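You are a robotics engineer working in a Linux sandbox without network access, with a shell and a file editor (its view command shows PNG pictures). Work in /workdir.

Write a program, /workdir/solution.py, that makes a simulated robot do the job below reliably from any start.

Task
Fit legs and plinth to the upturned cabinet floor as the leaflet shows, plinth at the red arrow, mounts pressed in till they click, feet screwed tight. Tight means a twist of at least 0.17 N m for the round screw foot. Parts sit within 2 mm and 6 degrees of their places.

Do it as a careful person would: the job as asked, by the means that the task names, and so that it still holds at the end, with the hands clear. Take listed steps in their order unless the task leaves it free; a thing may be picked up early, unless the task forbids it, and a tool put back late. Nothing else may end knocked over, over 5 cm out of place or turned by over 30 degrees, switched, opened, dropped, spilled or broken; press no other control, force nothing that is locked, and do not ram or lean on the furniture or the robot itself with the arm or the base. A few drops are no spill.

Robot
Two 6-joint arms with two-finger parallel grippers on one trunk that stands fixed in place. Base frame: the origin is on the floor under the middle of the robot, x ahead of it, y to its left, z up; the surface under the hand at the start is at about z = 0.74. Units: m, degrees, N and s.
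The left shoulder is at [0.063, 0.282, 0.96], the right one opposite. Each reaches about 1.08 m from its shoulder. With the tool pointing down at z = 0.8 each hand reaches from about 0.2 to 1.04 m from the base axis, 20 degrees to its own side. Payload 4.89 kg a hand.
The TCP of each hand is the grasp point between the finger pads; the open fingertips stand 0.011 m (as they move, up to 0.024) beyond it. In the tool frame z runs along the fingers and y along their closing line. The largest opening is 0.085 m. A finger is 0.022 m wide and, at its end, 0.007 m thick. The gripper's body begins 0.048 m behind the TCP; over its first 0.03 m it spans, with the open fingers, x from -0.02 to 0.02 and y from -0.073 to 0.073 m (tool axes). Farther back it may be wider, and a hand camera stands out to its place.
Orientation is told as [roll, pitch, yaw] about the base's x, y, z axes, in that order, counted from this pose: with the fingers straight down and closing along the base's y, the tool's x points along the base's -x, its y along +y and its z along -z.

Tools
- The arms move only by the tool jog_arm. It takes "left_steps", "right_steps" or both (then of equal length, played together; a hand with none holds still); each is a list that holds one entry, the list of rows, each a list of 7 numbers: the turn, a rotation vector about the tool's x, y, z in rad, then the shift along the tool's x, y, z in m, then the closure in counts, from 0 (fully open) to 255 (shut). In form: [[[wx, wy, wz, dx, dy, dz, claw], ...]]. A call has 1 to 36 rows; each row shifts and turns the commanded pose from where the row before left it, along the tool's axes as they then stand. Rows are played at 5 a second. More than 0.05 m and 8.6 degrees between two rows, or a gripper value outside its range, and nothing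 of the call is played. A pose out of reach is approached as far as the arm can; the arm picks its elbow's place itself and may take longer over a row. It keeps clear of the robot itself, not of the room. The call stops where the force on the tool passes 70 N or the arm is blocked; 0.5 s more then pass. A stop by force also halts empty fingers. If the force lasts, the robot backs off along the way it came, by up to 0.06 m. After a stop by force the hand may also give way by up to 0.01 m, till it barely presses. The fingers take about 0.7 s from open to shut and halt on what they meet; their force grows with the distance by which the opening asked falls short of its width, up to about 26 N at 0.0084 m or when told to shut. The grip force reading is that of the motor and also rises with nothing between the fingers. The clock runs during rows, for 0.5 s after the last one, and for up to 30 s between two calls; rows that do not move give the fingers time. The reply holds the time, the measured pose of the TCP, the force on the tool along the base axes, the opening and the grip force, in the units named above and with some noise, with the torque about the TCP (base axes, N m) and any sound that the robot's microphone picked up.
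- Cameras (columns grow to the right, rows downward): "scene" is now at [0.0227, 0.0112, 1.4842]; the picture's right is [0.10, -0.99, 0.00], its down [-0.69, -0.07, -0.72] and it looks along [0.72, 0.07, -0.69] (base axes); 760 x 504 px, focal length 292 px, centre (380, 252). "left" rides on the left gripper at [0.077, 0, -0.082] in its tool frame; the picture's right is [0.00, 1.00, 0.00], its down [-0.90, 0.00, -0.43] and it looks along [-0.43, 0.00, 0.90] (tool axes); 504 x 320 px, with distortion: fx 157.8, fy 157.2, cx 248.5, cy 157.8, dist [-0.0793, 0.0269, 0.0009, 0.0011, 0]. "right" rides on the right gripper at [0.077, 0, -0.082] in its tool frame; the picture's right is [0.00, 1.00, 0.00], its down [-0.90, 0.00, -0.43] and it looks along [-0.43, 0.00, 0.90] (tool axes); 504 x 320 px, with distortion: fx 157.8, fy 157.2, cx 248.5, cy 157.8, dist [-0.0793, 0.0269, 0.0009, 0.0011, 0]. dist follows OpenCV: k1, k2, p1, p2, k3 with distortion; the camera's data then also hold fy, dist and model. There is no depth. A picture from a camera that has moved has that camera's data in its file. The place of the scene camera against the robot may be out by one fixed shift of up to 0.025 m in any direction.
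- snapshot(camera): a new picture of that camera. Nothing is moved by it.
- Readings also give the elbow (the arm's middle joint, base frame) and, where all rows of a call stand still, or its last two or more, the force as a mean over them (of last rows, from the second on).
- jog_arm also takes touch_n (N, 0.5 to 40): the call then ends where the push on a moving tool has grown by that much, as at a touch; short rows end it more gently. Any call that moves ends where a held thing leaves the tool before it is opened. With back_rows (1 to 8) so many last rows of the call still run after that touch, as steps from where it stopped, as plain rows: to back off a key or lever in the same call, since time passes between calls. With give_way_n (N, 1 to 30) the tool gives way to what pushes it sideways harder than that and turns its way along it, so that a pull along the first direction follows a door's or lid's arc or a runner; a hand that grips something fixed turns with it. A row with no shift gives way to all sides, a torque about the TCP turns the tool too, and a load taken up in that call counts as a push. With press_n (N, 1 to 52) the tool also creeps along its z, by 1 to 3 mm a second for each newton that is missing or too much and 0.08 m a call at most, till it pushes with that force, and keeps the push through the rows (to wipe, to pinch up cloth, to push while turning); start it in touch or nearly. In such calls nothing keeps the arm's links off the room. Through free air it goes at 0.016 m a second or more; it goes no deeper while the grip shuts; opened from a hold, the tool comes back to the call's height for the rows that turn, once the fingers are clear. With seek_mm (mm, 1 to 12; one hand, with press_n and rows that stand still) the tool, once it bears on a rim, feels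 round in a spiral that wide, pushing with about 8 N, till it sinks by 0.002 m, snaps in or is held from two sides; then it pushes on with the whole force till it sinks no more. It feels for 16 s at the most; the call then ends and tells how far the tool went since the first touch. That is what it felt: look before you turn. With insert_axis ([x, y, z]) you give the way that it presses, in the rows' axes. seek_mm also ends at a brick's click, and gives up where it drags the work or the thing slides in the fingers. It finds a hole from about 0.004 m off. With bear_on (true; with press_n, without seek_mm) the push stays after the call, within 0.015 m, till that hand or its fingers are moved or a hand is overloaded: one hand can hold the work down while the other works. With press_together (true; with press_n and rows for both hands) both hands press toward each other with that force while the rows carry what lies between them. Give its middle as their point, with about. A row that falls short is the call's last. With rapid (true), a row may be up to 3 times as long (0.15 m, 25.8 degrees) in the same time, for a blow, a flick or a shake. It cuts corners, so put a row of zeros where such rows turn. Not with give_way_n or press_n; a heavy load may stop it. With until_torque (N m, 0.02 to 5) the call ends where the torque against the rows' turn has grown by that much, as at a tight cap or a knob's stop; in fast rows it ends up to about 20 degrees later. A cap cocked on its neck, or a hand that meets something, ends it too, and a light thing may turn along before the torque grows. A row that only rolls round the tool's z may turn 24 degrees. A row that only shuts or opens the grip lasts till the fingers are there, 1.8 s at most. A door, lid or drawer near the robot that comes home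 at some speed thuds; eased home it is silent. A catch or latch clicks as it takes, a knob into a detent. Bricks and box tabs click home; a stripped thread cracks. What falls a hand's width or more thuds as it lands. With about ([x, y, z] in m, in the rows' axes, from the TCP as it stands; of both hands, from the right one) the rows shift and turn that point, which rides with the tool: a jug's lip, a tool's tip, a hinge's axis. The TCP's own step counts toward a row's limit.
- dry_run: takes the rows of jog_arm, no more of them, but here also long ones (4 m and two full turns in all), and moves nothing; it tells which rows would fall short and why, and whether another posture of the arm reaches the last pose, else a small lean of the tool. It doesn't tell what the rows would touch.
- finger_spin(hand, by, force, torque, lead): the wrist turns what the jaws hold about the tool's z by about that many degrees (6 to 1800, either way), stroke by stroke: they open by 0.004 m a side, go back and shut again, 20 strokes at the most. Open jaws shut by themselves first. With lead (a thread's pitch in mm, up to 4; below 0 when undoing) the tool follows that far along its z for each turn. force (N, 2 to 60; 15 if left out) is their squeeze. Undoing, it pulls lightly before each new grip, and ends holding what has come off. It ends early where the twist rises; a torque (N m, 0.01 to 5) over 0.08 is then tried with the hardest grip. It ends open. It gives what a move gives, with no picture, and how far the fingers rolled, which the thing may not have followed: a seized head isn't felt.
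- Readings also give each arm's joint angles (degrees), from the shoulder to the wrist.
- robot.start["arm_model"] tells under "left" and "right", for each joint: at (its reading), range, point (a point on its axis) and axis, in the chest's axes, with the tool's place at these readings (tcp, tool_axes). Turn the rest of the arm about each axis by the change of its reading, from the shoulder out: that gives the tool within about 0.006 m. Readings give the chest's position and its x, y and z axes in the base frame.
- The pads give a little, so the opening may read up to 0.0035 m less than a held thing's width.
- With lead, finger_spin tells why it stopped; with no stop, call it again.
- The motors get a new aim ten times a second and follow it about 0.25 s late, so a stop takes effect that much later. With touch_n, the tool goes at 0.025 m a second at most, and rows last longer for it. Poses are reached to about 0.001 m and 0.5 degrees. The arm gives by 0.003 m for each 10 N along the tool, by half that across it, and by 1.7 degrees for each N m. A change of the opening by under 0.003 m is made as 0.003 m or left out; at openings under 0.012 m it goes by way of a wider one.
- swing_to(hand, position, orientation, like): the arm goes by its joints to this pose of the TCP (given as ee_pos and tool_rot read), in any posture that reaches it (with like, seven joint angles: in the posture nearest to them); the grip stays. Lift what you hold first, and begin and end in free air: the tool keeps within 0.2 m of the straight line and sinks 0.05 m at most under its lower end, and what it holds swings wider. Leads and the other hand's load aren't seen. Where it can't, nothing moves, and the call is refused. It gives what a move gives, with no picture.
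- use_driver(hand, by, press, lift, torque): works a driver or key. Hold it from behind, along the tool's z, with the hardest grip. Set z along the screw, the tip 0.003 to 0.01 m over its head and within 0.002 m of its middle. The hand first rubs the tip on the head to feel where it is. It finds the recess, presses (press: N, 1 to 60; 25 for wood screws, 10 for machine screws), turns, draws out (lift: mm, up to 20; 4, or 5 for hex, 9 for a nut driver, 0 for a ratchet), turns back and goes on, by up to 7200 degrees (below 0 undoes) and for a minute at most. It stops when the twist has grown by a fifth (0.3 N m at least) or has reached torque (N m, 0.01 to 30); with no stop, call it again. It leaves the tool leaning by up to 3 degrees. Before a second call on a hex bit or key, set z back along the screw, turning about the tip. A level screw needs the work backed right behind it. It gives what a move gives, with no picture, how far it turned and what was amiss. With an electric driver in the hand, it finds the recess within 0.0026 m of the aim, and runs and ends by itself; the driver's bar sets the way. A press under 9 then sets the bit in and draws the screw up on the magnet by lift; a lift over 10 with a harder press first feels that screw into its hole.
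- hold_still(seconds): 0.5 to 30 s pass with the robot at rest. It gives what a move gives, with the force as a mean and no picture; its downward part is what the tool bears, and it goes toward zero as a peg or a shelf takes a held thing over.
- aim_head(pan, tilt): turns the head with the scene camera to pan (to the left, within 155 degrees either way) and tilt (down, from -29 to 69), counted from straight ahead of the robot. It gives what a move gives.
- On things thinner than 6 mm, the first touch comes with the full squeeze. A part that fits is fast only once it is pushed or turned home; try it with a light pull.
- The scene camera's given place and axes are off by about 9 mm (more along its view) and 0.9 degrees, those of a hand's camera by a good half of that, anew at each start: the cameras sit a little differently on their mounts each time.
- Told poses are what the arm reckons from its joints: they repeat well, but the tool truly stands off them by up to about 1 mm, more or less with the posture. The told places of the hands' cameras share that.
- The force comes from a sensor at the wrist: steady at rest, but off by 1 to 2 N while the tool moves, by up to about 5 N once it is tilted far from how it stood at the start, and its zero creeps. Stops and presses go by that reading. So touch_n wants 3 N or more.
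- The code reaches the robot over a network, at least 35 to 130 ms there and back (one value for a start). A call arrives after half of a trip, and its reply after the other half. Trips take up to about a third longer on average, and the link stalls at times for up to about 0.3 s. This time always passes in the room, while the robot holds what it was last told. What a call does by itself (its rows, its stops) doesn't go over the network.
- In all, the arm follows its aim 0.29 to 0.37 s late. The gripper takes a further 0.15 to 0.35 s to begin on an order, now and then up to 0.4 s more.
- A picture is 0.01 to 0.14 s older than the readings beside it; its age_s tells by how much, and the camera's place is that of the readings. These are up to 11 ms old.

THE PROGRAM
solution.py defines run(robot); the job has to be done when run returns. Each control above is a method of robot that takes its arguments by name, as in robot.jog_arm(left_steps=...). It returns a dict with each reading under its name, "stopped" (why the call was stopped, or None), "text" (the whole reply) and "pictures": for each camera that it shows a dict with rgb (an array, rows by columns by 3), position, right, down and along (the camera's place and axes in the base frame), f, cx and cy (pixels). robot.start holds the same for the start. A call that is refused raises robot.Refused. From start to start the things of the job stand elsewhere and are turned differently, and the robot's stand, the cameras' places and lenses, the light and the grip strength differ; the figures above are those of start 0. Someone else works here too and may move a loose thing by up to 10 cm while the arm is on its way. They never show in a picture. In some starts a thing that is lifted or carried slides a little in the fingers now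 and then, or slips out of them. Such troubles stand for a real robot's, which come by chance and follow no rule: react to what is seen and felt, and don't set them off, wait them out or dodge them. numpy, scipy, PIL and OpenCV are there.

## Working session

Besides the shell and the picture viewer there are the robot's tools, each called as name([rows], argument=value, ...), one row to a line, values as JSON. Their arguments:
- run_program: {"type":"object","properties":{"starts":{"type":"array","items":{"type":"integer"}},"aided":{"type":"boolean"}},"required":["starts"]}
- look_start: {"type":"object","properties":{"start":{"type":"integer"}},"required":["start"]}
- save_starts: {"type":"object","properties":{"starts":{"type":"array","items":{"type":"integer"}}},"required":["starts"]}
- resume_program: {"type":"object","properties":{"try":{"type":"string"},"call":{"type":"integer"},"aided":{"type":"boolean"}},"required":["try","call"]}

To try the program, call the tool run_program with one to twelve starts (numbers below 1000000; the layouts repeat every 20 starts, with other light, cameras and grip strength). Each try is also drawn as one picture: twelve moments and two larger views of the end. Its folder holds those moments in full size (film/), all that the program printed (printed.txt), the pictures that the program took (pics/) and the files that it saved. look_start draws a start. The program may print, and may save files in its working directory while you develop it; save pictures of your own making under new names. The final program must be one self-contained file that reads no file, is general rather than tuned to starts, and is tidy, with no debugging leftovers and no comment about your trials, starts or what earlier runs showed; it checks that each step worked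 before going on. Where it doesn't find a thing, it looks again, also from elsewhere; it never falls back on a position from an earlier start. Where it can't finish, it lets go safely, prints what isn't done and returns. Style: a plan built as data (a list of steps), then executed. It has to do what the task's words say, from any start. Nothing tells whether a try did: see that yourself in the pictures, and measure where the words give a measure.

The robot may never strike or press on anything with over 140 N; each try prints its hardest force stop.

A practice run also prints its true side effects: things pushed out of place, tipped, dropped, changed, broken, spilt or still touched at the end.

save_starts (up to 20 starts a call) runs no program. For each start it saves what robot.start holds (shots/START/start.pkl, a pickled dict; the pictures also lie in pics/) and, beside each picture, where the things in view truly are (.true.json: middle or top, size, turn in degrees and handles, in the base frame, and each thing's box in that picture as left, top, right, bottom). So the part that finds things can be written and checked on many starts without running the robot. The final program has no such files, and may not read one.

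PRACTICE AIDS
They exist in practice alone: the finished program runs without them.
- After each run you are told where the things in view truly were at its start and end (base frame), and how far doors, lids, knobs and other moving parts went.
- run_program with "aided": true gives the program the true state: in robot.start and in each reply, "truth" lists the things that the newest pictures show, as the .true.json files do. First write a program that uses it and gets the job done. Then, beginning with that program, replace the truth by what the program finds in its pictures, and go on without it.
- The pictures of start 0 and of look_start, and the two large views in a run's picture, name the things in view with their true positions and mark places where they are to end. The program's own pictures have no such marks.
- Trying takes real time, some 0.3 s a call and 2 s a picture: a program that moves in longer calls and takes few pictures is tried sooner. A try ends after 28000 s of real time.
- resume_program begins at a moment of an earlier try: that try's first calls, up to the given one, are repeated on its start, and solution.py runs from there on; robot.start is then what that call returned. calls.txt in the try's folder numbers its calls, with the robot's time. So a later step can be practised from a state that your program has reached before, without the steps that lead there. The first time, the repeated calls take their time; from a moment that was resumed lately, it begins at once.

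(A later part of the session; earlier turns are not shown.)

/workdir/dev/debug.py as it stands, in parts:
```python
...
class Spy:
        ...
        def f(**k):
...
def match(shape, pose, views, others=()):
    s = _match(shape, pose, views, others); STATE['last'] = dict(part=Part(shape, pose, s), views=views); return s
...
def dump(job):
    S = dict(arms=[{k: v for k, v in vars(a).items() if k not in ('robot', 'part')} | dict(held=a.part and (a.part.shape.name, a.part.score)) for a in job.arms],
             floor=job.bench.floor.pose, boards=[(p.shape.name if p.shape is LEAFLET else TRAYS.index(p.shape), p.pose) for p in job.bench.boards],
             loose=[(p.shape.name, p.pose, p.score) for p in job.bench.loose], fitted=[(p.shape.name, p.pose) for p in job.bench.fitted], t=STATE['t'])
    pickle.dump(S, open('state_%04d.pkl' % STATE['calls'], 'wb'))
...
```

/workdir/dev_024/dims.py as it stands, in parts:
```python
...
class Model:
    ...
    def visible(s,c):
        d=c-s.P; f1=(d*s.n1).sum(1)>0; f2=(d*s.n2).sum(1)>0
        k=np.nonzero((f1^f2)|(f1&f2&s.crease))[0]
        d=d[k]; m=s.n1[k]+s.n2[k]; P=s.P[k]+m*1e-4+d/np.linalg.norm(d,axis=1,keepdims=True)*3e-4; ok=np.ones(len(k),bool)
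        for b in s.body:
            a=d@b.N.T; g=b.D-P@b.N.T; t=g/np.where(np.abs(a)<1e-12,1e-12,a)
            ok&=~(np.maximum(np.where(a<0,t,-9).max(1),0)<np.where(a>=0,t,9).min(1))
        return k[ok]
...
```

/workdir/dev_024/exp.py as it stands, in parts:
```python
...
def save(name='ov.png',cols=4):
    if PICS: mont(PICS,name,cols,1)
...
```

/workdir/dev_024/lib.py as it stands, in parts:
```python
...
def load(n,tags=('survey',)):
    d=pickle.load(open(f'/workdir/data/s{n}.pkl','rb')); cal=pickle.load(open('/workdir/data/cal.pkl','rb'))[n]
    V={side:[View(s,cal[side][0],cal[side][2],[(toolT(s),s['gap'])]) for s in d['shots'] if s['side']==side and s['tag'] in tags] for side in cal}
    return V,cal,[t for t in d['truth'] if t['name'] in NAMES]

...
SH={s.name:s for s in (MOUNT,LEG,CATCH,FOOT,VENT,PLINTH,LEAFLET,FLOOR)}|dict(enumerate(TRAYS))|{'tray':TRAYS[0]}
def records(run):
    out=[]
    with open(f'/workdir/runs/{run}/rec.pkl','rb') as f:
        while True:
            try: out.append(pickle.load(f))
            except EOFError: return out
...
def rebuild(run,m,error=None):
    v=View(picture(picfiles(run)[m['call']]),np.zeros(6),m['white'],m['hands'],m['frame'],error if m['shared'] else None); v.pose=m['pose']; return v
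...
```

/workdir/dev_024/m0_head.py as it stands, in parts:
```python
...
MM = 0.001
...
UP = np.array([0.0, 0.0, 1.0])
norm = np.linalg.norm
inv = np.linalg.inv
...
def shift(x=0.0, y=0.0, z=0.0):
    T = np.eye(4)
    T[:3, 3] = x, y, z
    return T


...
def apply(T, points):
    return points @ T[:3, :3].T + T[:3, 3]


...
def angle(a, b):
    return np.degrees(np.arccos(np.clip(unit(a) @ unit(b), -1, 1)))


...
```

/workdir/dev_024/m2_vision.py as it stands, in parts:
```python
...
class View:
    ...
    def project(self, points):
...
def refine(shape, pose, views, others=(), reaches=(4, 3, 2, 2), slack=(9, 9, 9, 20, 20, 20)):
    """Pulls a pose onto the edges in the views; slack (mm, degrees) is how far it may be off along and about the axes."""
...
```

```bash
cd /workdir; cat > /tmp/a.py <<'E'
from lib import *
import glob
d='/workdir/runs/024_start203/'
fs=[f for f in sorted(glob.glob(d+'dbg_*.jpg')) if 840<int(f.split('dbg_')[1][:4])<1100]
print([f.split('/')[-1] for f in fs])
ims=[np.array(Image.open(f)) for f in fs]
g=[i for f,i in zip(fs,ims) if 'gauge' in f][-2:]
s=np.hstack([i for f,i in zip(fs,ims) if 'seat' in f or 'confirm' in f and '0877' in f][:4])
Image.fromarray(np.vstack(g+[s])).save('/tmp/m.png')
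E
dev/py /tmp/a.py; sed -n 1030,1040p runs/024_start203/calls.txt; grep -n 'seek' runs/02[34]_*/log.txt | wc -l
```

```text
['dbg_0849_gauge.jpg', 'dbg_0852_seat.jpg', 'dbg_0877_confirm.jpg', 'dbg_0888_inspect.jpg', 'dbg_0915_gauge.jpg', 'dbg_0918_seat.jpg', 'dbg_0927_confirm.jpg', 'dbg_0997_inspect.jpg', 'dbg_1024_gauge.jpg', 'dbg_1028_seat.jpg', 'dbg_1096_gauge.jpg']
1030 1719.3 s jog_arm
1031 1720.3 s jog_arm
1032 1721.2 s jog_arm
1033 1724.4 s jog_arm
1034 1741.8 s jog_arm
1035 1743.6 s jog_arm
1036 1760.8 s jog_arm
1037 1762.7 s jog_arm
1038 1764.3 s jog_arm
1039 1765.4 s hold_still
1040 1766.5 s hold_still
55
```

View /tmp/m.png

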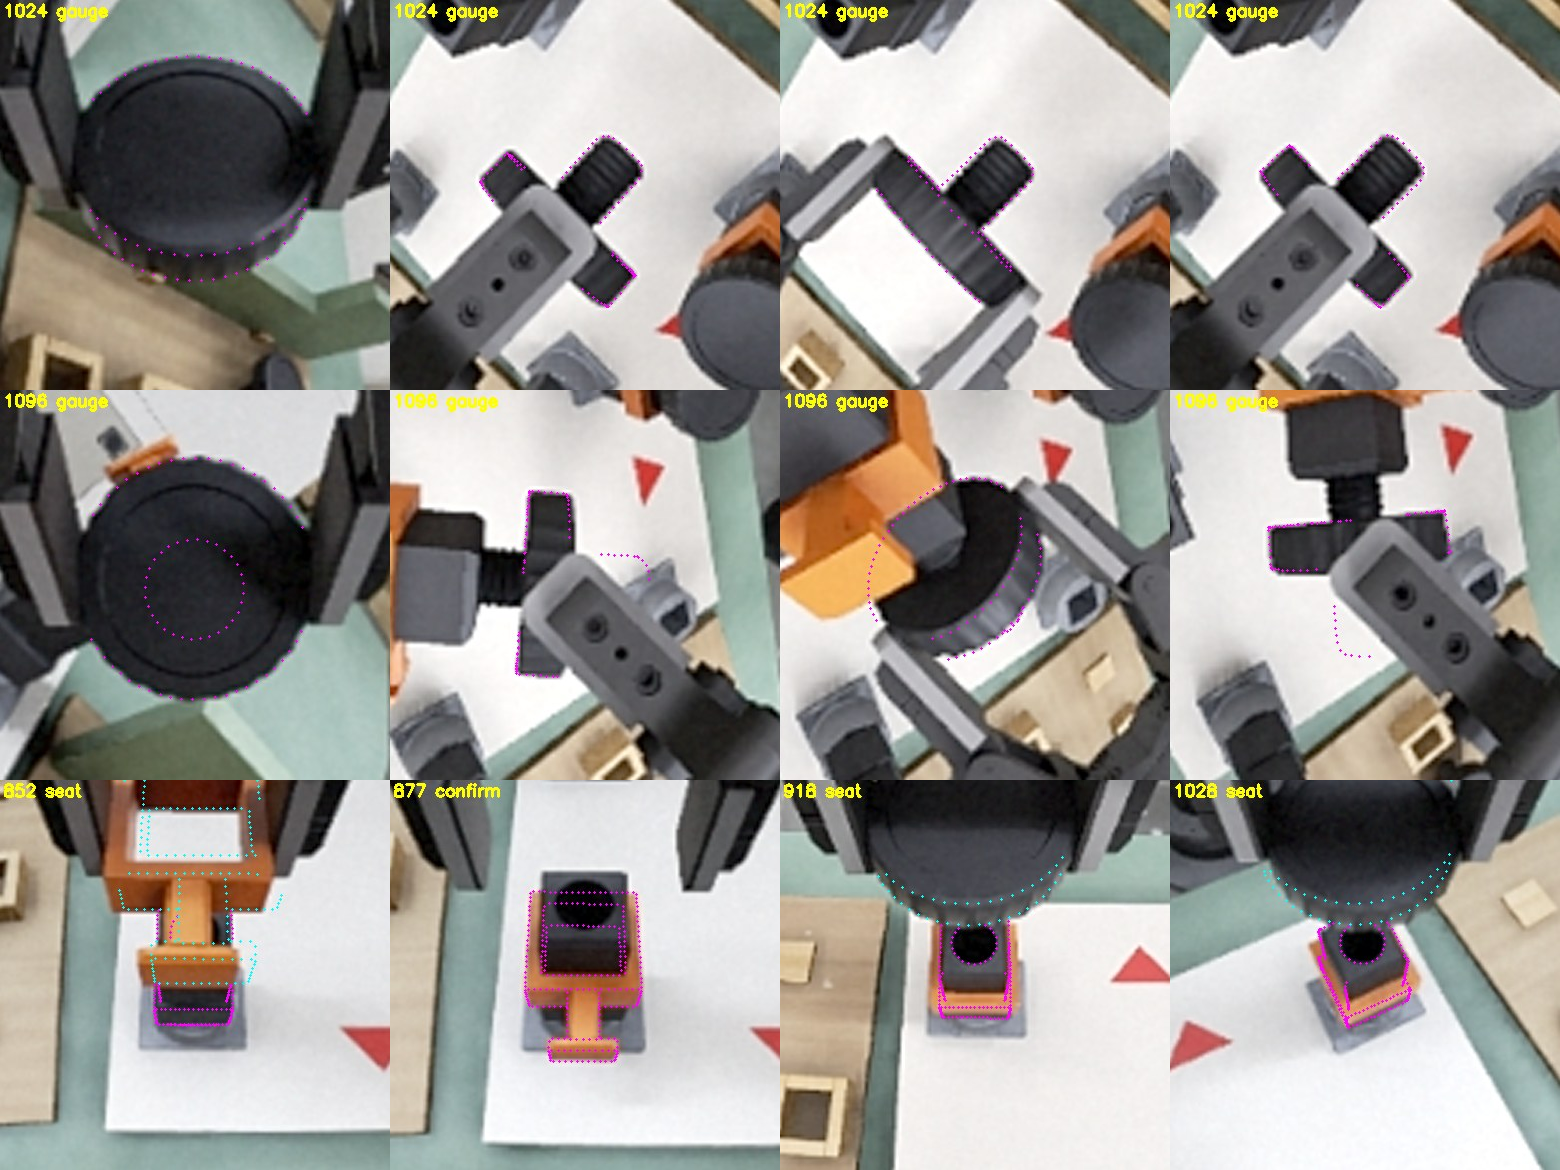

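```bash
cd /workdir; cat > /tmp/a.py <<'E'
from lib import *
import glob
out=[]
for d in sorted(glob.glob('/workdir/runs/024_*')+glob.glob('/workdir/runs/023_*')+glob.glob('/workdir/runs/019_*')):
    run=d[14:]; g=None
    for r in records(run):
        if r['kind']=='gauge': g=r
        if r['kind']=='seat' and g and g['shape']==r['shape'] and r['call']-g['call']<12:
            m=r['view']; tool=m['frame']@m['hands'][0][0]
            T=[t for t in r['truth'] if t['name'].endswith(r['shape'])]
            e=None
            if T:
                mid=apply(inv(m['frame'])@r['held'],SH[r['shape']].middle)
                e=min((mid-t['centre'] for t in T),key=norm)
                if norm(e)>.03: e=None
            out.append(dict(run=run,call=r['call'],shape=r['shape'],grip=g['grip'],gview=g['views'][0],sview=m,tool=tool,held=r['held'],err=e))
pickle.dump(out,open('/tmp/slides.pkl','wb')); print(len(out))
for o in out:
    if o['err'] is not None and norm(o['err'])>.0025: print(o['run'],o['call'],o['shape'],o['err']*1e3,'tool-frame',o['err']@o['tool'][:3,:3]*1e3,'lean %.0f'%angle(o['tool'][:3,2],-UP))
print(sum(o['err'] is not None for o in out))
E
dev/py /tmp/a.py
```

```text
401
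019_start130 230 mount [-0.2  1.1  2.6] tool-frame [-0.1  1.1 -2.6] lean 6
019_start130 416 leg [0.9 1.  6.2] tool-frame [ 0.6 -1.  -6.2] lean 15
019_start130 935 foot [-0.5 -0.2  2.5] tool-frame [-0.1  0.2 -2.6] lean 13
019_start130 1310 plinth [-0.1 -1.1  6.2] tool-frame [-1.1 -0.1 -6.2] lean 0
019_start133 155 mount [ 1.5 -0.8  2.1] tool-frame [-1.3 -0.7 -2.2] lean 6
019_start133 1477 vent [ 1.1 -0.1  4.4] tool-frame [ 0.  -1.1 -4.4] lean 0
019_start134 582 catch [-1.9  1.4  1.5] tool-frame [ 2.   1.3 -1.6] lean 0
019_start135 207 mount [1.7 1.  5.8] tool-frame [-2.5  1.1 -5.5] lean 7
019_start135 1109 vent [-1.1  2.2  3.9] tool-frame [-2.2  1.1 -3.9] lean 1
019_start136 649 catch [ 2.5 -0.5 -0.4] tool-frame [-2.5 -0.5  0.4] lean 1
019_start136 1096 foot [-7.1  4.7  2.4] tool-frame [-8.4  1.2 -2.5] lean 1
019_start137 236 mount [-0.1  0.9  3.7] tool-frame [-0.4  0.9 -3.7] lean 6
019_start137 414 mount [ 3.5 -0.5  8.2] tool-frame [-3.8 -0.8 -8.1] lean 2
019_start137 807 mount [-1.2 -0.  -2.3] tool-frame [0.7 0.7 2.4] lean 8
019_start137 894 mount [4.2 2.2 3.7] tool-frame [-4.3 -0.5 -4.1] lean 6
019_start138 566 catch [0.9 2.5 0.2] tool-frame [ 2.5  0.8 -0.2] lean 1
023_start142 163 mount [ 0.5  0.4 -3.2] tool-frame [-0.4 -0.5  3.2] lean 0
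023_start142 497 leg [ 0.1 -0.3 -2.7] tool-frame [-0.2 -0.3  2.7] lean 1
023_start142 543 leg [ 0.1 -0.3 -2.6] tool-frame [-0.1 -0.3  2.6] lean 0
023_start142 1307 foot [ 0.6  0.9 -3.6] tool-frame [-0.  -1.1  3.6] lean 2
023_start146 927 foot [ 1.2  0.4 -3.4] tool-frame [ 0.3 -1.   3.5] lean 6
023_start146 1345 foot [-0.1  0.6 -2.5] tool-frame [-0.4 -0.6  2.5] lean 1
023_start147 308 leg [ 1.4 -0.8  5.5] tool-frame [-1.4 -0.7 -5.5] lean 1
023_start152 877 catch [-0.9 -0.6 -3. ] tool-frame [-1.4  0.6  2.8] lean 9
023_start152 2126 vent [-0.  -4.4  1. ] tool-frame [-3.7 -0.1 -2.6] lean 22
023_start159 488 mount [-9.4 -0.3  2.7] tool-frame [ 0.1 -8.9 -4.1] lean 41
232
```

```bash
cd /workdir; grep -h 'gauge 0' runs/02[34]_*/log.txt runs/019_*/log.txt | python3 -c "
import sys,re
n=0
for l in sys.stdin:
    m=re.findall(r'\[([^\]]*)\]',l); a=[float(x) for x in m[0].split()]; b=[float(x) for x in m[1].split()]; n+=1
    if max(map(abs,a))>3.5 : print(l[:110].rstrip())
print(n)"
```

```text
 263  420.0      gauge 0.54 [ 1.6 -0.7  4. ] [-2.3  7.5 -0.5] bias [-2.1  0.1 -0.1] gap 56.7 z 907 err [-0.3 -
 923 1510.8      gauge 0.51 [-0.9 -1.   3.6] [ 0.8 -5.6 -8.9] bias [-0.5  0.8 -0.7] gap 50.7 z 913 err [ 0.2 -
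1147 1905.6      gauge 0.59 [ 10.3  -1.  -18.8] [-160.7   -5.8 -143.9] bias [0.1 0.4 0.5] gap 51.3 z 919 err [
 205  348.4      gauge 0.66 [-1.9 -0.2  5.3] [ 0.4 -2.2  0.3] bias [ 0.1  0.6 -0.2] gap 41.6 z 915 err [-0.2 -
 630 1063.1      gauge 0.59 [ 0.8  0.3 -5. ] [ 0.6 -4.6  1.1] bias [ 0.3  0.2 -1. ] gap 28.0 z 920 err [-0.4
1499 2660.8      gauge 0.49 [ -2.   -0.2 -10.8] [ 0.   0.3 -0.4] bias [ 0.1  0.8 -0.8] gap 22.0 z 972 err [0.2
 352  566.6      gauge 0.55 [1.5 0.8 3.9] [1.  1.6 1.4] bias [ 0.8  0.7 -0.9] gap 41.4 z 916 err [ 0.1 -0.5  0
 484  785.8      gauge 0.20 [11.5  3.7 11.5] [-1.  -6.3 -7.9] bias [-0.2 -0.4  0.2] gap 8.9 z 915 err [-3.2  7
 533  878.6      gauge 0.22 [-5.1 -0.4 -4.1] [ -0.1 -10.3  -3.4] bias [ 0.2  0.2 -0.2] gap 8.5 z 921 err [ 4.8
1205 2137.7      gauge 0.69 [ 4.8  0.1 -1.5] [  0.  -14.2   0.4] bias [ 0.6 -0.2  0.5] gap 15.9 z 1042
 267  425.6      gauge 0.15 [15.8  0.4 12.8] [-3.4  5.5  0.8] bias [ 0.1 -1.3 -1.3] gap 56.1 z 906
 295  478.9      gauge 0.61 [ 0.8 -0.2 12.3] [ 1.9  5.  -3. ] bias [ 0.1  0.3 -1.1] gap 42.0 z 913
 375  636.1      gauge 0.57 [5.2 0.2 0.7] [-0.9  2.9 -0.2] bias [-1.8 -0.5 -0.8] gap 41.6 z 918
1024 1703.7      gauge 0.59 [0.2 0.9 5.5] [ 1.  -2.2  4.7] bias [-0.1  1.  -0.5] gap 50.0 z 914
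1096 1880.4      gauge 0.49 [  6.    0.4 -17.4] [-140.7    0.4  -93.1] bias [-0.9 -0.5 -0.1] gap 50.4 z 918
1198 2075.4      gauge 0.47 [-11.6   0.3 -21.7] [179.3   0.6 179.3] bias [ 1.9 -1.6  0.1] gap 50.4 z 917
1464 2507.1      gauge 0.54 [-1.7 -0.2  4.2] [1.9 1.4 5.1] bias [-0.4  0.2 -0.9] gap 50.0 z 916
 413  703.9      gauge 0.29 [-0.1 -0.3 -5.1] [-0.2 -0.4 -2.2] bias [-1.4 -0.1 -0.1] gap 28.1 z 920 err [-0.1
1358 2551.4      gauge 0.56 [1.2 0.1 5.1] [ 0.  -0.2  0. ] bias [-0.1 -0.5  0.2] gap 16.0 z 1042 err [-0.6 -0.
 202  331.6      gauge 0.56 [4.5 0.5 9.7] [0.6 9.  1.9] bias [-0.8 -0.4 -0.3] gap 41.6 z 913 err [ 0.8 -1.6 -0
 307  504.9      gauge 0.58 [ 5.7 -0.9 10.1] [-0.8  8.   0.4] bias [ 0.6 -0.6  0.1] gap 41.6 z 914 err [-0.
 411  668.9      gauge 0.71 [-0.  -0.3  4. ] [1.  0.3 0.9] bias [0.3 0.9 0.5] gap 27.9 z 920 err [ 0.1  0.2 -1
1545 2506.1      gauge 0.29 [-0.3  0.2  9.1] [-0.1 -0.7 -0.2] bias [-1.3 -1.   1.4] gap 22.1 z 945 err [-0.2
1128 1986.2      gauge 0.54 [ 5.3  0.2 -1.4] [-1.6 32.4 -2.3] bias [-0.6  1.7 -0.1] gap 50.8 z 914 err [ 0.1 -
 201  344.0      gauge 0.49 [-2.2  0.6  7.5] [0.7 0.3 0.1] bias [-0.5  0.  -0.5] gap 41.6 z 916 err [ 0.1 -0.5
1105 1976.0      gauge 0.35 [4.  1.4 0. ] [-0.   0.5  0.1] bias [-0.6 -0.9  0.4] gap 22.1 z 942 err [-3.   2.1
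 108  172.5      gauge 0.56 [0.3 0.3 9.3] [0.9 1.  0.1] bias [ 0.7 -0.1 -0.7] gap 41.6 z 911 err [ 0.5 -0.6 -0
1402 2429.6      gauge 0.46 [ 3.6 -0.   0.4] [ 0.  -0.4 -0.5] bias [ 0.  -0.6 -0.2] gap 22.0 z 942 err [ 0.2 -
 410  633.5      gauge 0.37 [ 1.1 -0.2  9.1] [-0.   1.6 -0.4] bias [ 1.6 -1.2  0.3] gap 41.5 z 913 err [-3.9
 975 1560.1      gauge 0.19 [ 3.4 -0.7  4. ] [ 0.6 -0.8 -2.4] bias [ 1.9 -1.7 -1. ] gap 41.5 z 945 err [-1.  -
494
```

```bash
cd /workdir; cat > /tmp/a.py <<'E'
from lib import *
O=pickle.load(open('/tmp/slides.pkl','rb'))
part=int(sys.argv[1]); res=[]
for o in O[part::2]:
    sh=SH[o['shape']]; grip=o['grip']; run=o['run']
    g=rebuild(run,o['gview']); 
    m=dict(o['sview']); Ti=inv(o['tool']); m['pose']=Ti@m['pose']; m['frame']=Ti@m['frame']; s=rebuild(run,m)
    slack=(2,1,2,.1,2,.1)
    A=refine(sh,grip,[g],(),(2,2,1.5),slack)
    e=visible(sh,grip,g,())[0]
    def px(P,Q): return norm(g.project(apply(P,sh.points[e]))-g.project(apply(Q,sh.points[e])),axis=1).mean()
    t=time.time()
    C=[refine(sh,shift(x*MM,0,z*MM)@A,[s],(),(3,2,1.5),slack) for x,z in [(0,0),(0,4),(0,8),(0,13),(5,0),(10,0),(5,5),(10,8),(-6,0)]]
    sc=[match(sh,c,[s]) for c in C]; k=int(np.argmax(sc))
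    res.append(dict(run=run,call=o['call'],shape=o['shape'],err=None if o['err'] is None else -o['err']@o['tool'][:3,:3]*1e3,g=match(sh,A,[g]),still=match(sh,A,[s]),sc=sc,d0=px(A,C[0]),d=px(A,C[k]),move=(apply(C[k],sh.middle)-apply(A,sh.middle))*1e3,n=len(e),t=time.time()-t))
pickle.dump(res,open(f'/tmp/res{part}.pkl','wb'))
E
(dev/py /tmp/a.py 0 & dev/py /tmp/a.py 1; wait)
cat > /tmp/b.py <<'E'
from lib import *
R=pickle.load(open('/tmp/res0.pkl','rb'))+pickle.load(open('/tmp/res1.pkl','rb'))
for r in sorted(R,key=lambda r:-r['d']):
    if r['d']>1.2 or (r['err'] is not None and norm(r['err'])>3.5):
        print(r['run'][:3],r['run'][-3:],r['call'],r['shape'],'true',r['err'],'move',r['move'],'px %.1f %.1f'%(r['d'],r['d0']),'g %.2f still %.2f first %.2f best %.2f'%(r['g'],r['still'],r['sc'][0],max(r['sc'])),r['n'])
print(np.percentile([r['d'] for r in R],[50,75,90]),np.mean([r['t'] for r in R]))
E
dev/py /tmp/b.py
```

```text
019 136 1096 foot true [ 8.4 -1.2  2.5] move [ 9.8 -1.3  2.8] px 13.3 1.2 g 0.47 still 0.02 first 0.03 best 0.41 64
023 146 690 leg true [-0.1  0.6 -2.2] move [-4.2  0.4 -0.6] px 8.4 1.9 g 0.65 still 0.04 first 0.20 best 0.48 69
019 130 1310 plinth true [1.1 0.1 6.2] move [0.6 0.2 6.4] px 8.3 2.0 g 0.73 still 0.35 first 0.40 best 0.72 79
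023 152 2188 vent true [-0.3  0.3  0.8] move [-4.4 -0.9 -3.5] px 8.2 0.4 g 0.44 still 0.20 first 0.21 best 0.27 259
024 219 1784 vent true None move [ 2.9 -0.3  4.8] px 8.1 5.0 g 0.46 still 0.17 first 0.36 best 0.40 257
019 135 1160 vent true [-0.2 -1.5  0.8] move [ 0.2 -0.2 11.6] px 7.4 2.0 g 0.41 still 0.20 first 0.27 best 0.34 292
024 204 1216 vent true None move [-0.8 -0.5  9.5] px 7.2 6.5 g 0.47 still 0.19 first 0.28 best 0.34 274
019 137 414 mount true [3.8 0.8 8.1] move [ 1.5 -0.2  8.8] px 6.4 2.5 g 0.46 still 0.09 first 0.29 best 0.50 175
023 152 2126 vent true [3.7 0.1 2.6] move [ 3.8 -1.4  2.4] px 6.3 1.4 g 0.46 still 0.09 first 0.22 best 0.45 170
019 137 894 mount true [4.3 0.5 4.1] move [ 2.  -0.3  5.6] px 6.2 1.6 g 0.37 still 0.07 first 0.16 best 0.37 159
019 137 548 mount true [-0.2 -0.9 -2. ] move [-5.1 -2.   0.3] px 5.7 3.8 g 0.52 still 0.09 first 0.33 best 0.44 160
023 147 308 leg true [1.4 0.7 5.5] move [1.3 0.4 5.2] px 5.6 1.1 g 0.59 still 0.18 first 0.23 best 0.52 124
024 219 240 mount true None move [ 4.  -0.3  2.8] px 5.5 0.9 g 0.52 still 0.10 first 0.14 best 0.50 163
019 135 1109 vent true [ 2.2 -1.1  3.9] move [1.3 0.1 4.3] px 5.0 4.6 g 0.45 still 0.22 first 0.48 best 0.48 288
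019 137 807 mount true [-0.7 -0.7 -2.4] move [-4.  -1.4  0.4] px 4.8 0.8 g 0.60 still 0.10 first 0.15 best 0.40 168
019 134 1031 foot true [-0.4 -0.9 -1.3] move [-4.7 -0.6  1.2] px 4.8 2.3 g 0.50 still 0.07 first 0.16 best 0.36 65
019 135 937 foot true [-0.  -1.2 -0.6] move [-4.6 -1.   1.5] px 4.8 1.0 g 0.47 still 0.12 first 0.16 best 0.42 65
023 147 1545 plinth true [0.4 0.1 0.4] move [-1.1  1.6  0.6] px 4.7 4.7 g 0.69 still 0.12 first 0.68 best 0.68 85
023 157 1502 vent true [0.7 0.8 1.3] move [2.6 0.8 1.2] px 4.7 1.9 g 0.50 still 0.13 first 0.38 best 0.48 226
019 133 1477 vent true [-0.   1.1  4.4] move [1.1 1.  3.4] px 4.7 3.6 g 0.45 still 0.22 first 0.26 best 0.40 290
024 204 802 foot true None move [ 3.3 -1.6  0.3] px 4.5 2.6 g 0.57 still 0.12 first 0.38 best 0.46 63
024 203 1028 foot true None move [-0.8 -2.   6.2] px 4.5 0.4 g 0.61 still 0.13 first 0.16 best 0.44 69
019 135 718 foot true [-0.4 -1.1 -0.3] move [-4.3 -1.1  1.7] px 4.4 2.0 g 0.51 still 0.14 first 0.25 best 0.44 66
023 142 1307 foot true [ 0.   1.1 -3.6] move [-4.8  1.6  1.8] px 4.4 2.6 g 0.57 still 0.15 first 0.30 best 0.34 67
019 138 116 mount true [-0.2  0.1 -1.9] move [-5.7 -1.2  2.4] px 4.4 3.2 g 0.49 still 0.18 first 0.48 best 0.50 159
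023 146 312 mount true [-0.3 -1.3 -1.5] move [ 0.2 -2.9 -0.5] px 4.3 4.3 g 0.46 still 0.35 first 0.70 best 0.70 165
024 207 705 foot true None move [-4.9 -0.8  2.2] px 4.2 1.9 g 0.52 still 0.12 first 0.34 best 0.36 65
023 146 1345 foot true [ 0.4  0.6 -2.5] move [-0.8  2.2 -1.2] px 4.0 4.0 g 0.58 still 0.20 first 0.55 best 0.55 67
019 137 236 mount true [ 0.4 -0.9  3.7] move [ 0.5 -0.5  4.1] px 4.0 1.3 g 0.40 still 0.08 first 0.11 best 0.40 161
019 138 1103 foot true None move [-3.8 -0.2  0.2] px 4.0 2.7 g 0.65 still 0.13 first 0.34 best 0.59 73
019 134 1297 plinth true [ 0.3 -0.7  0.7] move [0.6 1.5 1.4] px 3.9 3.7 g 0.79 still 0.11 first 0.75 best 0.75 115
019 135 207 mount true [ 2.5 -1.1  5.5] move [ 0.4 -0.1  6.3] px 3.8 2.2 g 0.55 still 0.12 first 0.27 best 0.59 168
023 159 488 mount true [-0.1  8.9  4.1] move [0.1 0.8 7.2] px 3.7 1.5 g 0.11 still 0.14 first 0.17 best 0.18 208
023 152 1030 foot true [ 0.3 -0.2 -1.4] move [-4.3  0.5  1.3] px 3.5 2.4 g 0.46 still 0.05 first 0.45 best 0.48 65
019 136 533 leg true [-0.3 -0.1  1.2] move [ 0.9 -1.6 -0.3] px 3.4 3.4 g 0.64 still 0.17 first 0.54 best 0.54 72
019 133 841 foot true [ 0.1  0.4 -1.1] move [ 0.2  2.2 -0.3] px 3.4 3.4 g 0.56 still 0.32 first 0.60 best 0.60 63
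019 133 1549 vent true [0.3 0.5 1.2] move [ 2.6  0.8 -0.7] px 3.4 1.8 g 0.45 still 0.20 first 0.37 best 0.40 291
024 205 1149 vent true None move [-1.1  1.2 -1.4] px 3.3 3.3 g 0.44 still 0.07 first 0.47 best 0.47 272
019 130 654 catch true [-0.1 -0.   0. ] move [-2.9  1.2  0.9] px 3.1 3.1 g 0.56 still 0.09 first 0.56 best 0.56 219
024 201 758 foot true None move [-0.9 -2.2  1.4] px 3.1 3.1 g 0.54 still 0.20 first 0.55 best 0.55 64
023 157 1048 foot true [-0.  -1.9  1.1] move [-1.2 -2.2  1.7] px 3.0 3.0 g 0.59 still 0.21 first 0.56 best 0.56 63
024 203 1379 foot true None move [-1.1 -1.9  0.2] px 3.0 3.0 g 0.61 still 0.21 first 0.56 best 0.56 63
023 152 877 catch true [ 1.4 -0.6 -2.8] move [-1.7 -0.7 -1.8] px 2.9 2.9 g 0.45 still 0.13 first 0.47 best 0.47 217
023 147 1187 foot true [-0.2 -0.1 -1.1] move [-1.8 -0.2 -0.6] px 2.9 2.9 g 0.55 still 0.05 first 0.56 best 0.56 66
024 201 966 foot true None move [-0.3 -2.1  0.9] px 2.9 2.9 g 0.44 still 0.17 first 0.41 best 0.41 65
024 206 208 mount true None move [1.  0.9 1.8] px 2.9 0.7 g 0.48 still 0.27 first 0.29 best 0.56 156
019 138 859 foot true [ 0.9 -0.2 -1.1] move [-2.1 -1.1  0.1] px 2.8 2.8 g 0.42 still 0.12 first 0.56 best 0.56 66
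019 130 1458 vent true [0.7 0.3 1.6] move [-0.5 -1.5  1.3] px 2.8 4.9 g 0.39 still 0.12 first 0.30 best 0.47 282
024 200 1273 vent true None move [-1.7  1.4  1.2] px 2.8 2.8 g 0.48 still 0.15 first 0.47 best 0.47 270
024 204 324 mount true None move [-0.2  1.9 -1.1] px 2.8 2.8 g 0.57 still 0.13 first 0.21 best 0.21 162
024 205 634 foot true None move [ 0.7  1.8 -0.1] px 2.7 2.7 g 0.49 still 0.20 first 0.42 best 0.42 64
019 138 566 catch true [-2.5 -0.8  0.2] move [-0.3 -2.   0.5] px 2.7 2.7 g 0.64 still 0.37 first 0.70 best 0.70 211
024 206 908 foot true None move [-1.5 -1.5  0.7] px 2.7 2.7 g 0.53 still 0.16 first 0.55 best 0.55 64
024 204 1016 foot true None move [ 0.8 -1.5  1. ] px 2.7 2.7 g 0.59 still 0.25 first 0.46 best 0.46 64
019 134 1420 vent true [ 0.4 -1.6  1.6] move [-1.6  0.7 -0.1] px 2.7 2.7 g 0.43 still 0.12 first 0.39 best 0.39 286
024 208 308 leg true None move [ 0.2 -2.1  1. ] px 2.6 2.6 g 0.53 still 0.17 first 0.43 best 0.43 122
023 142 163 mount true [ 0.4  0.5 -3.2] move [ 0.6  2.  -1.4] px 2.6 2.6 g 0.49 still 0.29 first 0.56 best 0.56 159
024 203 1423 foot true None move [-2.1 -1.5  5. ] px 2.6 2.0 g 0.57 still 0.16 first 0.36 best 0.50 63
024 219 295 mount true None move [-1.6 -1.3  0.1] px 2.6 2.6 g 0.52 still 0.11 first 0.39 best 0.39 166
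019 130 416 leg true [-0.6  1.   6.2] move [-3.1  0.3  5.8] px 2.5 1.2 g 0.21 still 0.21 first 0.28 best 0.43 93
023 146 1619 vent true [-0.7  1.1 -1.6] move [ 0.3  1.3 -0.3] px 2.5 2.5 g 0.47 still 0.14 first 0.39 best 0.39 270
024 208 684 foot true None move [-1.9 -1.   0. ] px 2.5 2.5 g 0.51 still 0.10 first 0.47 best 0.47 68
024 206 698 foot true None move [-1.1 -1.6  0.8] px 2.5 2.5 g 0.52 still 0.20 first 0.42 best 0.42 64
024 200 167 mount true None move [-0.3 -1.8  1.2] px 2.5 2.5 g 0.44 still 0.37 first 0.62 best 0.62 156
024 205 784 foot true None move [ 0.9  1.5 -0.9] px 2.3 2.3 g 0.40 still 0.14 first 0.34 best 0.34 69
024 203 852 catch true None move [0.3 1.2 1.6] px 2.3 2.1 g 0.67 still 0.06 first 0.40 best 0.42 212
024 202 910 foot true None move [ 1.5 -0.7  0.5] px 2.3 2.3 g 0.46 still 0.13 first 0.32 best 0.32 65
024 200 750 foot true None move [ 0.8 -1.2  1.3] px 2.3 2.3 g 0.47 still 0.15 first 0.36 best 0.36 63
024 219 378 mount true None move [-1.1 -1.4  0.2] px 2.3 2.3 g 0.57 still 0.20 first 0.40 best 0.40 172
023 157 740 catch true [-0.8  1.1  1.6] move [-0.   1.4  1.8] px 2.3 1.5 g 0.61 still 0.10 first 0.38 best 0.41 217
023 142 752 catch true [-0.6 -0.9  0.3] move [-1.8 -1.4  1.1] px 2.2 2.2 g 0.44 still 0.15 first 0.56 best 0.56 228
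024 207 807 foot true None move [-1.6 -0.6 -0.1] px 2.2 2.2 g 0.47 still 0.10 first 0.48 best 0.48 65
024 206 398 leg true None move [ 2.   0.4 -0.1] px 2.2 1.8 g 0.48 still 0.27 first 0.47 best 0.48 124
024 203 1853 foot true None move [-1.2 -1.5  1.5] px 2.1 2.1 g 0.58 still 0.37 first 0.65 best 0.65 77
024 203 1994 foot true None move [-2.2  0.3  4.5] px 2.1 0.6 g 0.46 still 0.31 first 0.38 best 0.50 61
023 146 535 leg true [ 0.4  0.5 -2.1] move [-0.3 -1.  -1.6] px 2.1 2.1 g 0.55 still 0.11 first 0.54 best 0.54 130
019 138 1309 vent true [ 0.  -1.2 -1. ] move [-1.2  1.   0.4] px 2.1 2.1 g 0.48 still 0.13 first 0.41 best 0.41 270
019 131 756 foot true [-0.6 -0.3 -2.1] move [ 0.1  1.5 -0.5] px 2.1 2.1 g 0.56 still 0.27 first 0.56 best 0.56 63
023 149 1262 vent true [-0.3 -1.8 -0.3] move [-0.7 -0.7 -0.7] px 2.1 2.1 g 0.48 still 0.22 first 0.48 best 0.48 272
024 203 379 mount true None move [-0.4 -0.6  3.7] px 2.1 0.8 g 0.51 still 0.37 first 0.50 best 0.53 245
024 208 1445 vent true None move [-2.6  0.5  1.5] px 2.0 2.4 g 0.48 still 0.23 first 0.47 best 0.48 278
019 136 887 foot true [-0.3 -1.2  0.7] move [-0.3  0.8  1.9] px 2.0 2.0 g 0.39 still 0.14 first 0.42 best 0.43 65
024 200 115 mount true None move [ 0.2 -1.6 -0. ] px 2.0 2.0 g 0.44 still 0.42 first 0.56 best 0.56 159
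019 131 1128 plinth true [ 0.5 -0.2 -0. ] move [0.1 0.7 0.4] px 2.0 2.0 g 0.76 still 0.33 first 0.70 best 0.70 79
019 131 972 foot true [-0.1  0.2 -1.7] move [-0.1  1.5 -0.3] px 2.0 2.0 g 0.52 still 0.19 first 0.40 best 0.40 65
023 157 337 mount true [-0.4 -0.2  1.5] move [0.6 0.9 1.4] px 2.0 2.0 g 0.50 still 0.21 first 0.56 best 0.56 156
019 136 1306 plinth true [ 0.1 -0.4  0.3] move [ 0.9 -0.2 -0.2] px 2.0 2.0 g 0.58 still 0.35 first 0.50 best 0.50 82
019 133 155 mount true [1.3 0.7 2.2] move [ 1.2 -0.4  0.9] px 2.0 2.0 g 0.49 still 0.50 first 0.59 best 0.59 163
019 131 411 leg true [ 0.4  0.2 -1. ] move [-1.4 -0.9 -0.3] px 2.0 2.0 g 0.42 still 0.17 first 0.36 best 0.36 125
019 134 534 leg true [ 0.3 -0.3  0.2] move [0.9 0.3 1.1] px 2.0 1.0 g 0.37 still 0.26 first 0.34 best 0.37 124
019 133 414 leg true [-0.1  1.2 -0.8] move [-0.7 -0.5 -1.4] px 1.9 1.9 g 0.54 still 0.24 first 0.54 best 0.54 129
019 137 679 mount true [ 0.3  0.2 -0.4] move [-1.  -0.6 -0.4] px 1.9 1.9 g 0.30 still 0.18 first 0.38 best 0.38 159
019 134 1132 foot true [ 0.2  0.1 -0.2] move [-2.3 -0.7  0.9] px 1.9 1.9 g 0.42 still 0.26 first 0.54 best 0.54 78
024 201 297 mount true None move [-1.3  1.5  2. ] px 1.9 1.9 g 0.52 still 0.25 first 0.64 best 0.64 172
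024 202 170 mount true None move [ 0.8 -1.1  0.4] px 1.9 1.9 g 0.41 still 0.27 first 0.53 best 0.53 161
023 142 1680 vent true [ 0.  -2.  -1.3] move [ 0.4 -1.1 -1.1] px 1.9 1.9 g 0.43 still 0.15 first 0.45 best 0.45 290
023 152 717 leg true [-0.3  0.3 -0.2] move [-1.6  0.4  0.4] px 1.9 1.9 g 0.48 still 0.23 first 0.51 best 0.51 132
024 219 1256 foot true None move [-1.9  0.9  3.7] px 1.9 1.0 g 0.43 still 0.39 first 0.39 best 0.44 81
019 133 358 leg true [-0.2  0.4 -0.6] move [-0.4 -0.4 -1.5] px 1.9 1.9 g 0.56 still 0.24 first 0.53 best 0.53 123
019 138 1214 plinth true [ 0.5 -0.2 -0.5] move [ 0.7  0.3 -0.7] px 1.9 1.9 g 0.63 still 0.47 first 0.75 best 0.75 81
019 135 310 leg true [-0.   0.1  0.9] move [0.9 0.5 1.2] px 1.8 1.8 g 0.36 still 0.22 first 0.43 best 0.43 124
024 202 746 catch true None move [ 0.5 -1.2  0.5] px 1.8 1.8 g 0.46 still 0.11 first 0.47 best 0.47 205
023 152 225 mount true [ 0.8  0.3 -0.5] move [-1.  -0.5 -1.1] px 1.8 1.8 g 0.41 still 0.18 first 0.60 best 0.60 176
023 152 328 mount true [0.3 0.3 1. ] move [-1.7 -0.2  0.7] px 1.7 1.7 g 0.42 still 0.25 first 0.51 best 0.51 167
019 131 265 mount true [-0.5  0.2 -0.9] move [ 0.7  1.2 -0.5] px 1.7 1.7 g 0.49 still 0.30 first 0.61 best 0.61 161
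024 203 1897 foot true None move [-1.4 -1.1  1.2] px 1.7 1.7 g 0.62 still 0.33 first 0.65 best 0.65 76
024 208 1015 foot true None move [-1.4  1.   2.2] px 1.7 1.7 g 0.62 still 0.09 first 0.26 best 0.26 73
023 149 653 foot true [ 0.4 -0.3 -0.7] move [-0.7 -1.  -0.1] px 1.6 1.6 g 0.50 still 0.19 first 0.41 best 0.41 67
019 135 554 catch true [-1.4 -0.1  1. ] move [-0.7  1.3  2. ] px 1.6 1.6 g 0.62 still 0.30 first 0.63 best 0.63 229
023 142 543 leg true [ 0.1  0.3 -2.6] move [-0.6 -0.9 -0.9] px 1.6 1.6 g 0.53 still 0.19 first 0.48 best 0.48 125
024 202 1216 foot true None move [-0.4 -1.   0.7] px 1.6 1.6 g 0.58 still 0.23 first 0.42 best 0.42 78
023 142 823 foot true [ 0.1 -0.5 -1.7] move [-0.3 -1.1 -0.2] px 1.6 1.6 g 0.52 still 0.26 first 0.45 best 0.45 66
019 130 1087 foot true [-0.7 -0.5  1.2] move [-0.2  0.8 -0.5] px 1.6 1.6 g 0.37 still 0.12 first 0.30 best 0.30 85
023 157 1415 plinth true [-0.6  0.4  0.9] move [-0.1 -0.3  0.9] px 1.6 1.6 g 0.60 still 0.48 first 0.68 best 0.68 86
023 146 740 catch true [-0.6  1.1 -1.7] move [ 0.  -0.8 -1.3] px 1.6 1.6 g 0.70 still 0.24 first 0.64 best 0.64 216
023 157 1258 foot true [ 0.4 -0.6  0.4] move [ 0.9 -0.3  0.5] px 1.6 1.6 g 0.48 still 0.14 first 0.49 best 0.49 64
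024 201 165 mount true None move [-0.2  0.5  2.2] px 1.5 1.5 g 0.49 still 0.29 first 0.53 best 0.54 159
024 206 299 leg true None move [ 0.1 -0.   1.8] px 1.5 1.5 g 0.45 still 0.34 first 0.44 best 0.44 123
019 130 935 foot true [ 0.1 -0.2  2.6] move [-0.9 -0.5  2.3] px 1.5 1.5 g 0.56 still 0.19 first 0.50 best 0.51 70
024 200 590 catch true None move [-2.   1.1  1.3] px 1.5 1.5 g 0.67 still 0.24 first 0.62 best 0.62 211
024 202 695 catch true None move [-0.1 -0.4  1.9] px 1.5 1.5 g 0.60 still 0.37 first 0.67 best 0.67 219
019 137 727 mount true [1.  0.5 0.7] move [-0.1 -0.9  1.2] px 1.5 1.5 g 0.57 still 0.25 first 0.42 best 0.42 157
024 208 536 leg true None move [-1.9  0.5  0.9] px 1.5 1.5 g 0.43 still 0.24 first 0.51 best 0.51 128
023 142 216 mount true [ 0.4 -2.3 -0.9] move [-0.7 -0.8 -0.3] px 1.5 1.5 g 0.54 still 0.26 first 0.61 best 0.61 161
024 205 994 foot true None move [-1.  -0.2 -0.5] px 1.5 1.5 g 0.56 still 0.22 first 0.49 best 0.49 84
023 146 927 foot true [-0.3  1.  -3.5] move [-0.5  0.8 -0.3] px 1.5 1.5 g 0.52 still 0.11 first 0.18 best 0.18 70
024 201 1148 vent true None move [-0.6 -0.5  1.8] px 1.5 1.3 g 0.44 still 0.19 first 0.40 best 0.40 256
024 204 645 catch true None move [0.2 0.5 1.3] px 1.5 1.5 g 0.68 still 0.23 first 0.58 best 0.58 220
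023 157 1154 foot true None move [ 0.4 -0.4  0.9] px 1.4 1.4 g 0.50 still 0.18 first 0.65 best 0.65 64
023 146 878 catch true [-1.1 -0.6  0.1] move [-0.5 -0.5 -1.1] px 1.4 1.4 g 0.45 still 0.24 first 0.46 best 0.46 229
023 142 497 leg true [ 0.2  0.3 -2.7] move [-0.6 -0.7 -0.7] px 1.4 1.4 g 0.42 still 0.21 first 0.50 best 0.50 124
023 159 356 mount true [-0.  -0.7 -0.3] move [ 1.2 -0.1  0.3] px 1.4 1.4 g 0.56 still 0.25 first 0.63 best 0.63 199
023 142 109 mount true [-0.1 -1.7 -1. ] move [ 0.  -0.8 -0.8] px 1.4 1.4 g 0.50 still 0.31 first 0.52 best 0.52 161
023 142 1407 foot true [-0.7 -1.1 -0.7] move [-1.1 -0.7  0.3] px 1.4 1.4 g 0.68 still 0.31 first 0.63 best 0.63 83
023 152 1614 foot true [-0.1  0.7 -0.6] move [-1.6  0.3  0.9] px 1.4 1.4 g 0.38 still 0.19 first 0.51 best 0.51 77
023 148 1372 foot true [-0.2 -0.7 -0.5] move [-0.9 -0.8 -0.2] px 1.4 1.4 g 0.54 still 0.26 first 0.56 best 0.56 73
023 157 385 leg true [0.4 0.1 2.3] move [-0.9  0.8  2.7] px 1.4 1.3 g 0.43 still 0.21 first 0.44 best 0.44 124
023 142 593 leg true [-0.3 -1.1 -0.3] move [-0.1 -1.  -0.1] px 1.3 1.3 g 0.58 still 0.29 first 0.55 best 0.55 122
024 203 918 foot true None move [ 0.5 -0.6  0.5] px 1.3 1.3 g 0.56 still 0.25 first 0.46 best 0.46 67
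019 134 213 mount true [-0.2 -0.7 -0.9] move [ 1.1  0.1 -0.1] px 1.3 1.3 g 0.52 still 0.43 first 0.59 best 0.59 161
023 142 296 mount true [-0.2 -0.1 -1. ] move [-0.4  1.   0.3] px 1.3 1.3 g 0.50 still 0.35 first 0.48 best 0.48 169
023 149 297 mount true [ 0.6 -1.7 -0.3] move [-1.1 -0.4 -0.2] px 1.3 1.3 g 0.48 still 0.27 first 0.56 best 0.56 165
019 131 859 foot true None move [-0.9 -0.7  0.1] px 1.3 1.3 g 0.54 still 0.27 first 0.49 best 0.49 67
019 135 1045 plinth true [ 0.3 -0.4  0.1] move [ 0.2 -0.5 -0.4] px 1.3 1.3 g 0.54 still 0.26 first 0.59 best 0.59 81
019 138 369 leg true [-0.2 -1.3 -0.5] move [0.7 0.3 0.6] px 1.3 1.3 g 0.46 still 0.28 first 0.49 best 0.49 119
024 202 1423 vent true None move [ 0.4 -0.7 -0. ] px 1.3 1.3 g 0.49 still 0.26 first 0.44 best 0.44 285
019 130 1363 plinth true [-0.4  0.4  0.7] move [-0.2 -0.1  0.8] px 1.3 1.3 g 0.74 still 0.63 first 0.77 best 0.77 92
024 208 792 foot true None move [ 0.6 -0.7  0.3] px 1.3 1.3 g 0.50 still 0.22 first 0.44 best 0.44 66
019 133 693 catch true [ 0.   1.1 -0.1] move [-0.1 -0.3 -1.4] px 1.3 1.3 g 0.72 still 0.36 first 0.70 best 0.70 222
019 137 849 mount true [0.1 0.3 0.7] move [ 0.3 -0.9 -0.2] px 1.3 1.3 g 0.36 still 0.25 first 0.41 best 0.41 156
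024 219 1361 foot true None move [-0.3 -0.6  0.2] px 1.3 1.3 g 0.61 still 0.37 first 0.47 best 0.47 76
019 133 745 foot true None move [ 0.  -0.9 -0.1] px 1.3 1.3 g 0.45 still 0.26 first 0.39 best 0.39 64
024 208 265 mount true None move [-0.   0.7  1.5] px 1.3 1.3 g 0.53 still 0.38 first 0.58 best 0.58 158
024 206 549 catch true None move [-0.2  0.6  1.4] px 1.3 1.3 g 0.67 still 0.28 first 0.67 best 0.67 217
019 131 166 mount true [ 0.2 -0.1 -1. ] move [-0.5 -0.4 -0.5] px 1.3 1.3 g 0.47 still 0.33 first 0.58 best 0.58 159
024 203 1557 foot true None move [-0.  -0.9  0.2] px 1.3 1.3 g 0.68 still 0.44 first 0.59 best 0.59 86
024 206 254 mount true None move [0.3 0.3 1.3] px 1.3 1.2 g 0.50 still 0.46 first 0.57 best 0.58 159
019 138 325 leg true [-0.4 -0.9 -0.4] move [0.3 0.6 0.9] px 1.3 1.3 g 0.47 still 0.24 first 0.49 best 0.49 122
019 133 311 mount true [-0.2  0.8 -0.5] move [ 0.2 -0.4 -1.8] px 1.3 1.3 g 0.59 still 0.44 first 0.63 best 0.63 183
024 219 804 leg true None move [-0.3  1.  -0. ] px 1.3 1.3 g 0.35 still 0.33 first 0.46 best 0.46 99
023 149 155 mount true [ 0.1 -0.4 -1.8] move [-0.1 -0.6 -1.2] px 1.2 1.2 g 0.55 still 0.38 first 0.69 best 0.69 161
019 134 437 leg true [-0.1 -0.6 -0.2] move [1.  0.3 0.1] px 1.2 1.2 g 0.34 still 0.28 first 0.48 best 0.48 123
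023 146 366 mount true [ 0.1  1.  -2.1] move [-0.  -0.5 -1.1] px 1.2 1.2 g 0.49 still 0.36 first 0.67 best 0.67 161
023 148 917 catch true [-1.4  0.3 -1.2] move [-0.2 -0.8 -0.5] px 1.2 1.2 g 0.72 still 0.37 first 0.68 best 0.68 218
019 130 464 leg true [ 0.7 -0.5  2.2] move [-2.2  0.5  2. ] px 1.2 1.2 g 0.24 still 0.22 first 0.41 best 0.41 130
024 203 108 mount true None move [-0.7  0.6  1.7] px 1.2 1.2 g 0.53 still 0.44 first 0.65 best 0.65 161
[1.1 1.8 3. ] 0.11030977622529217
```

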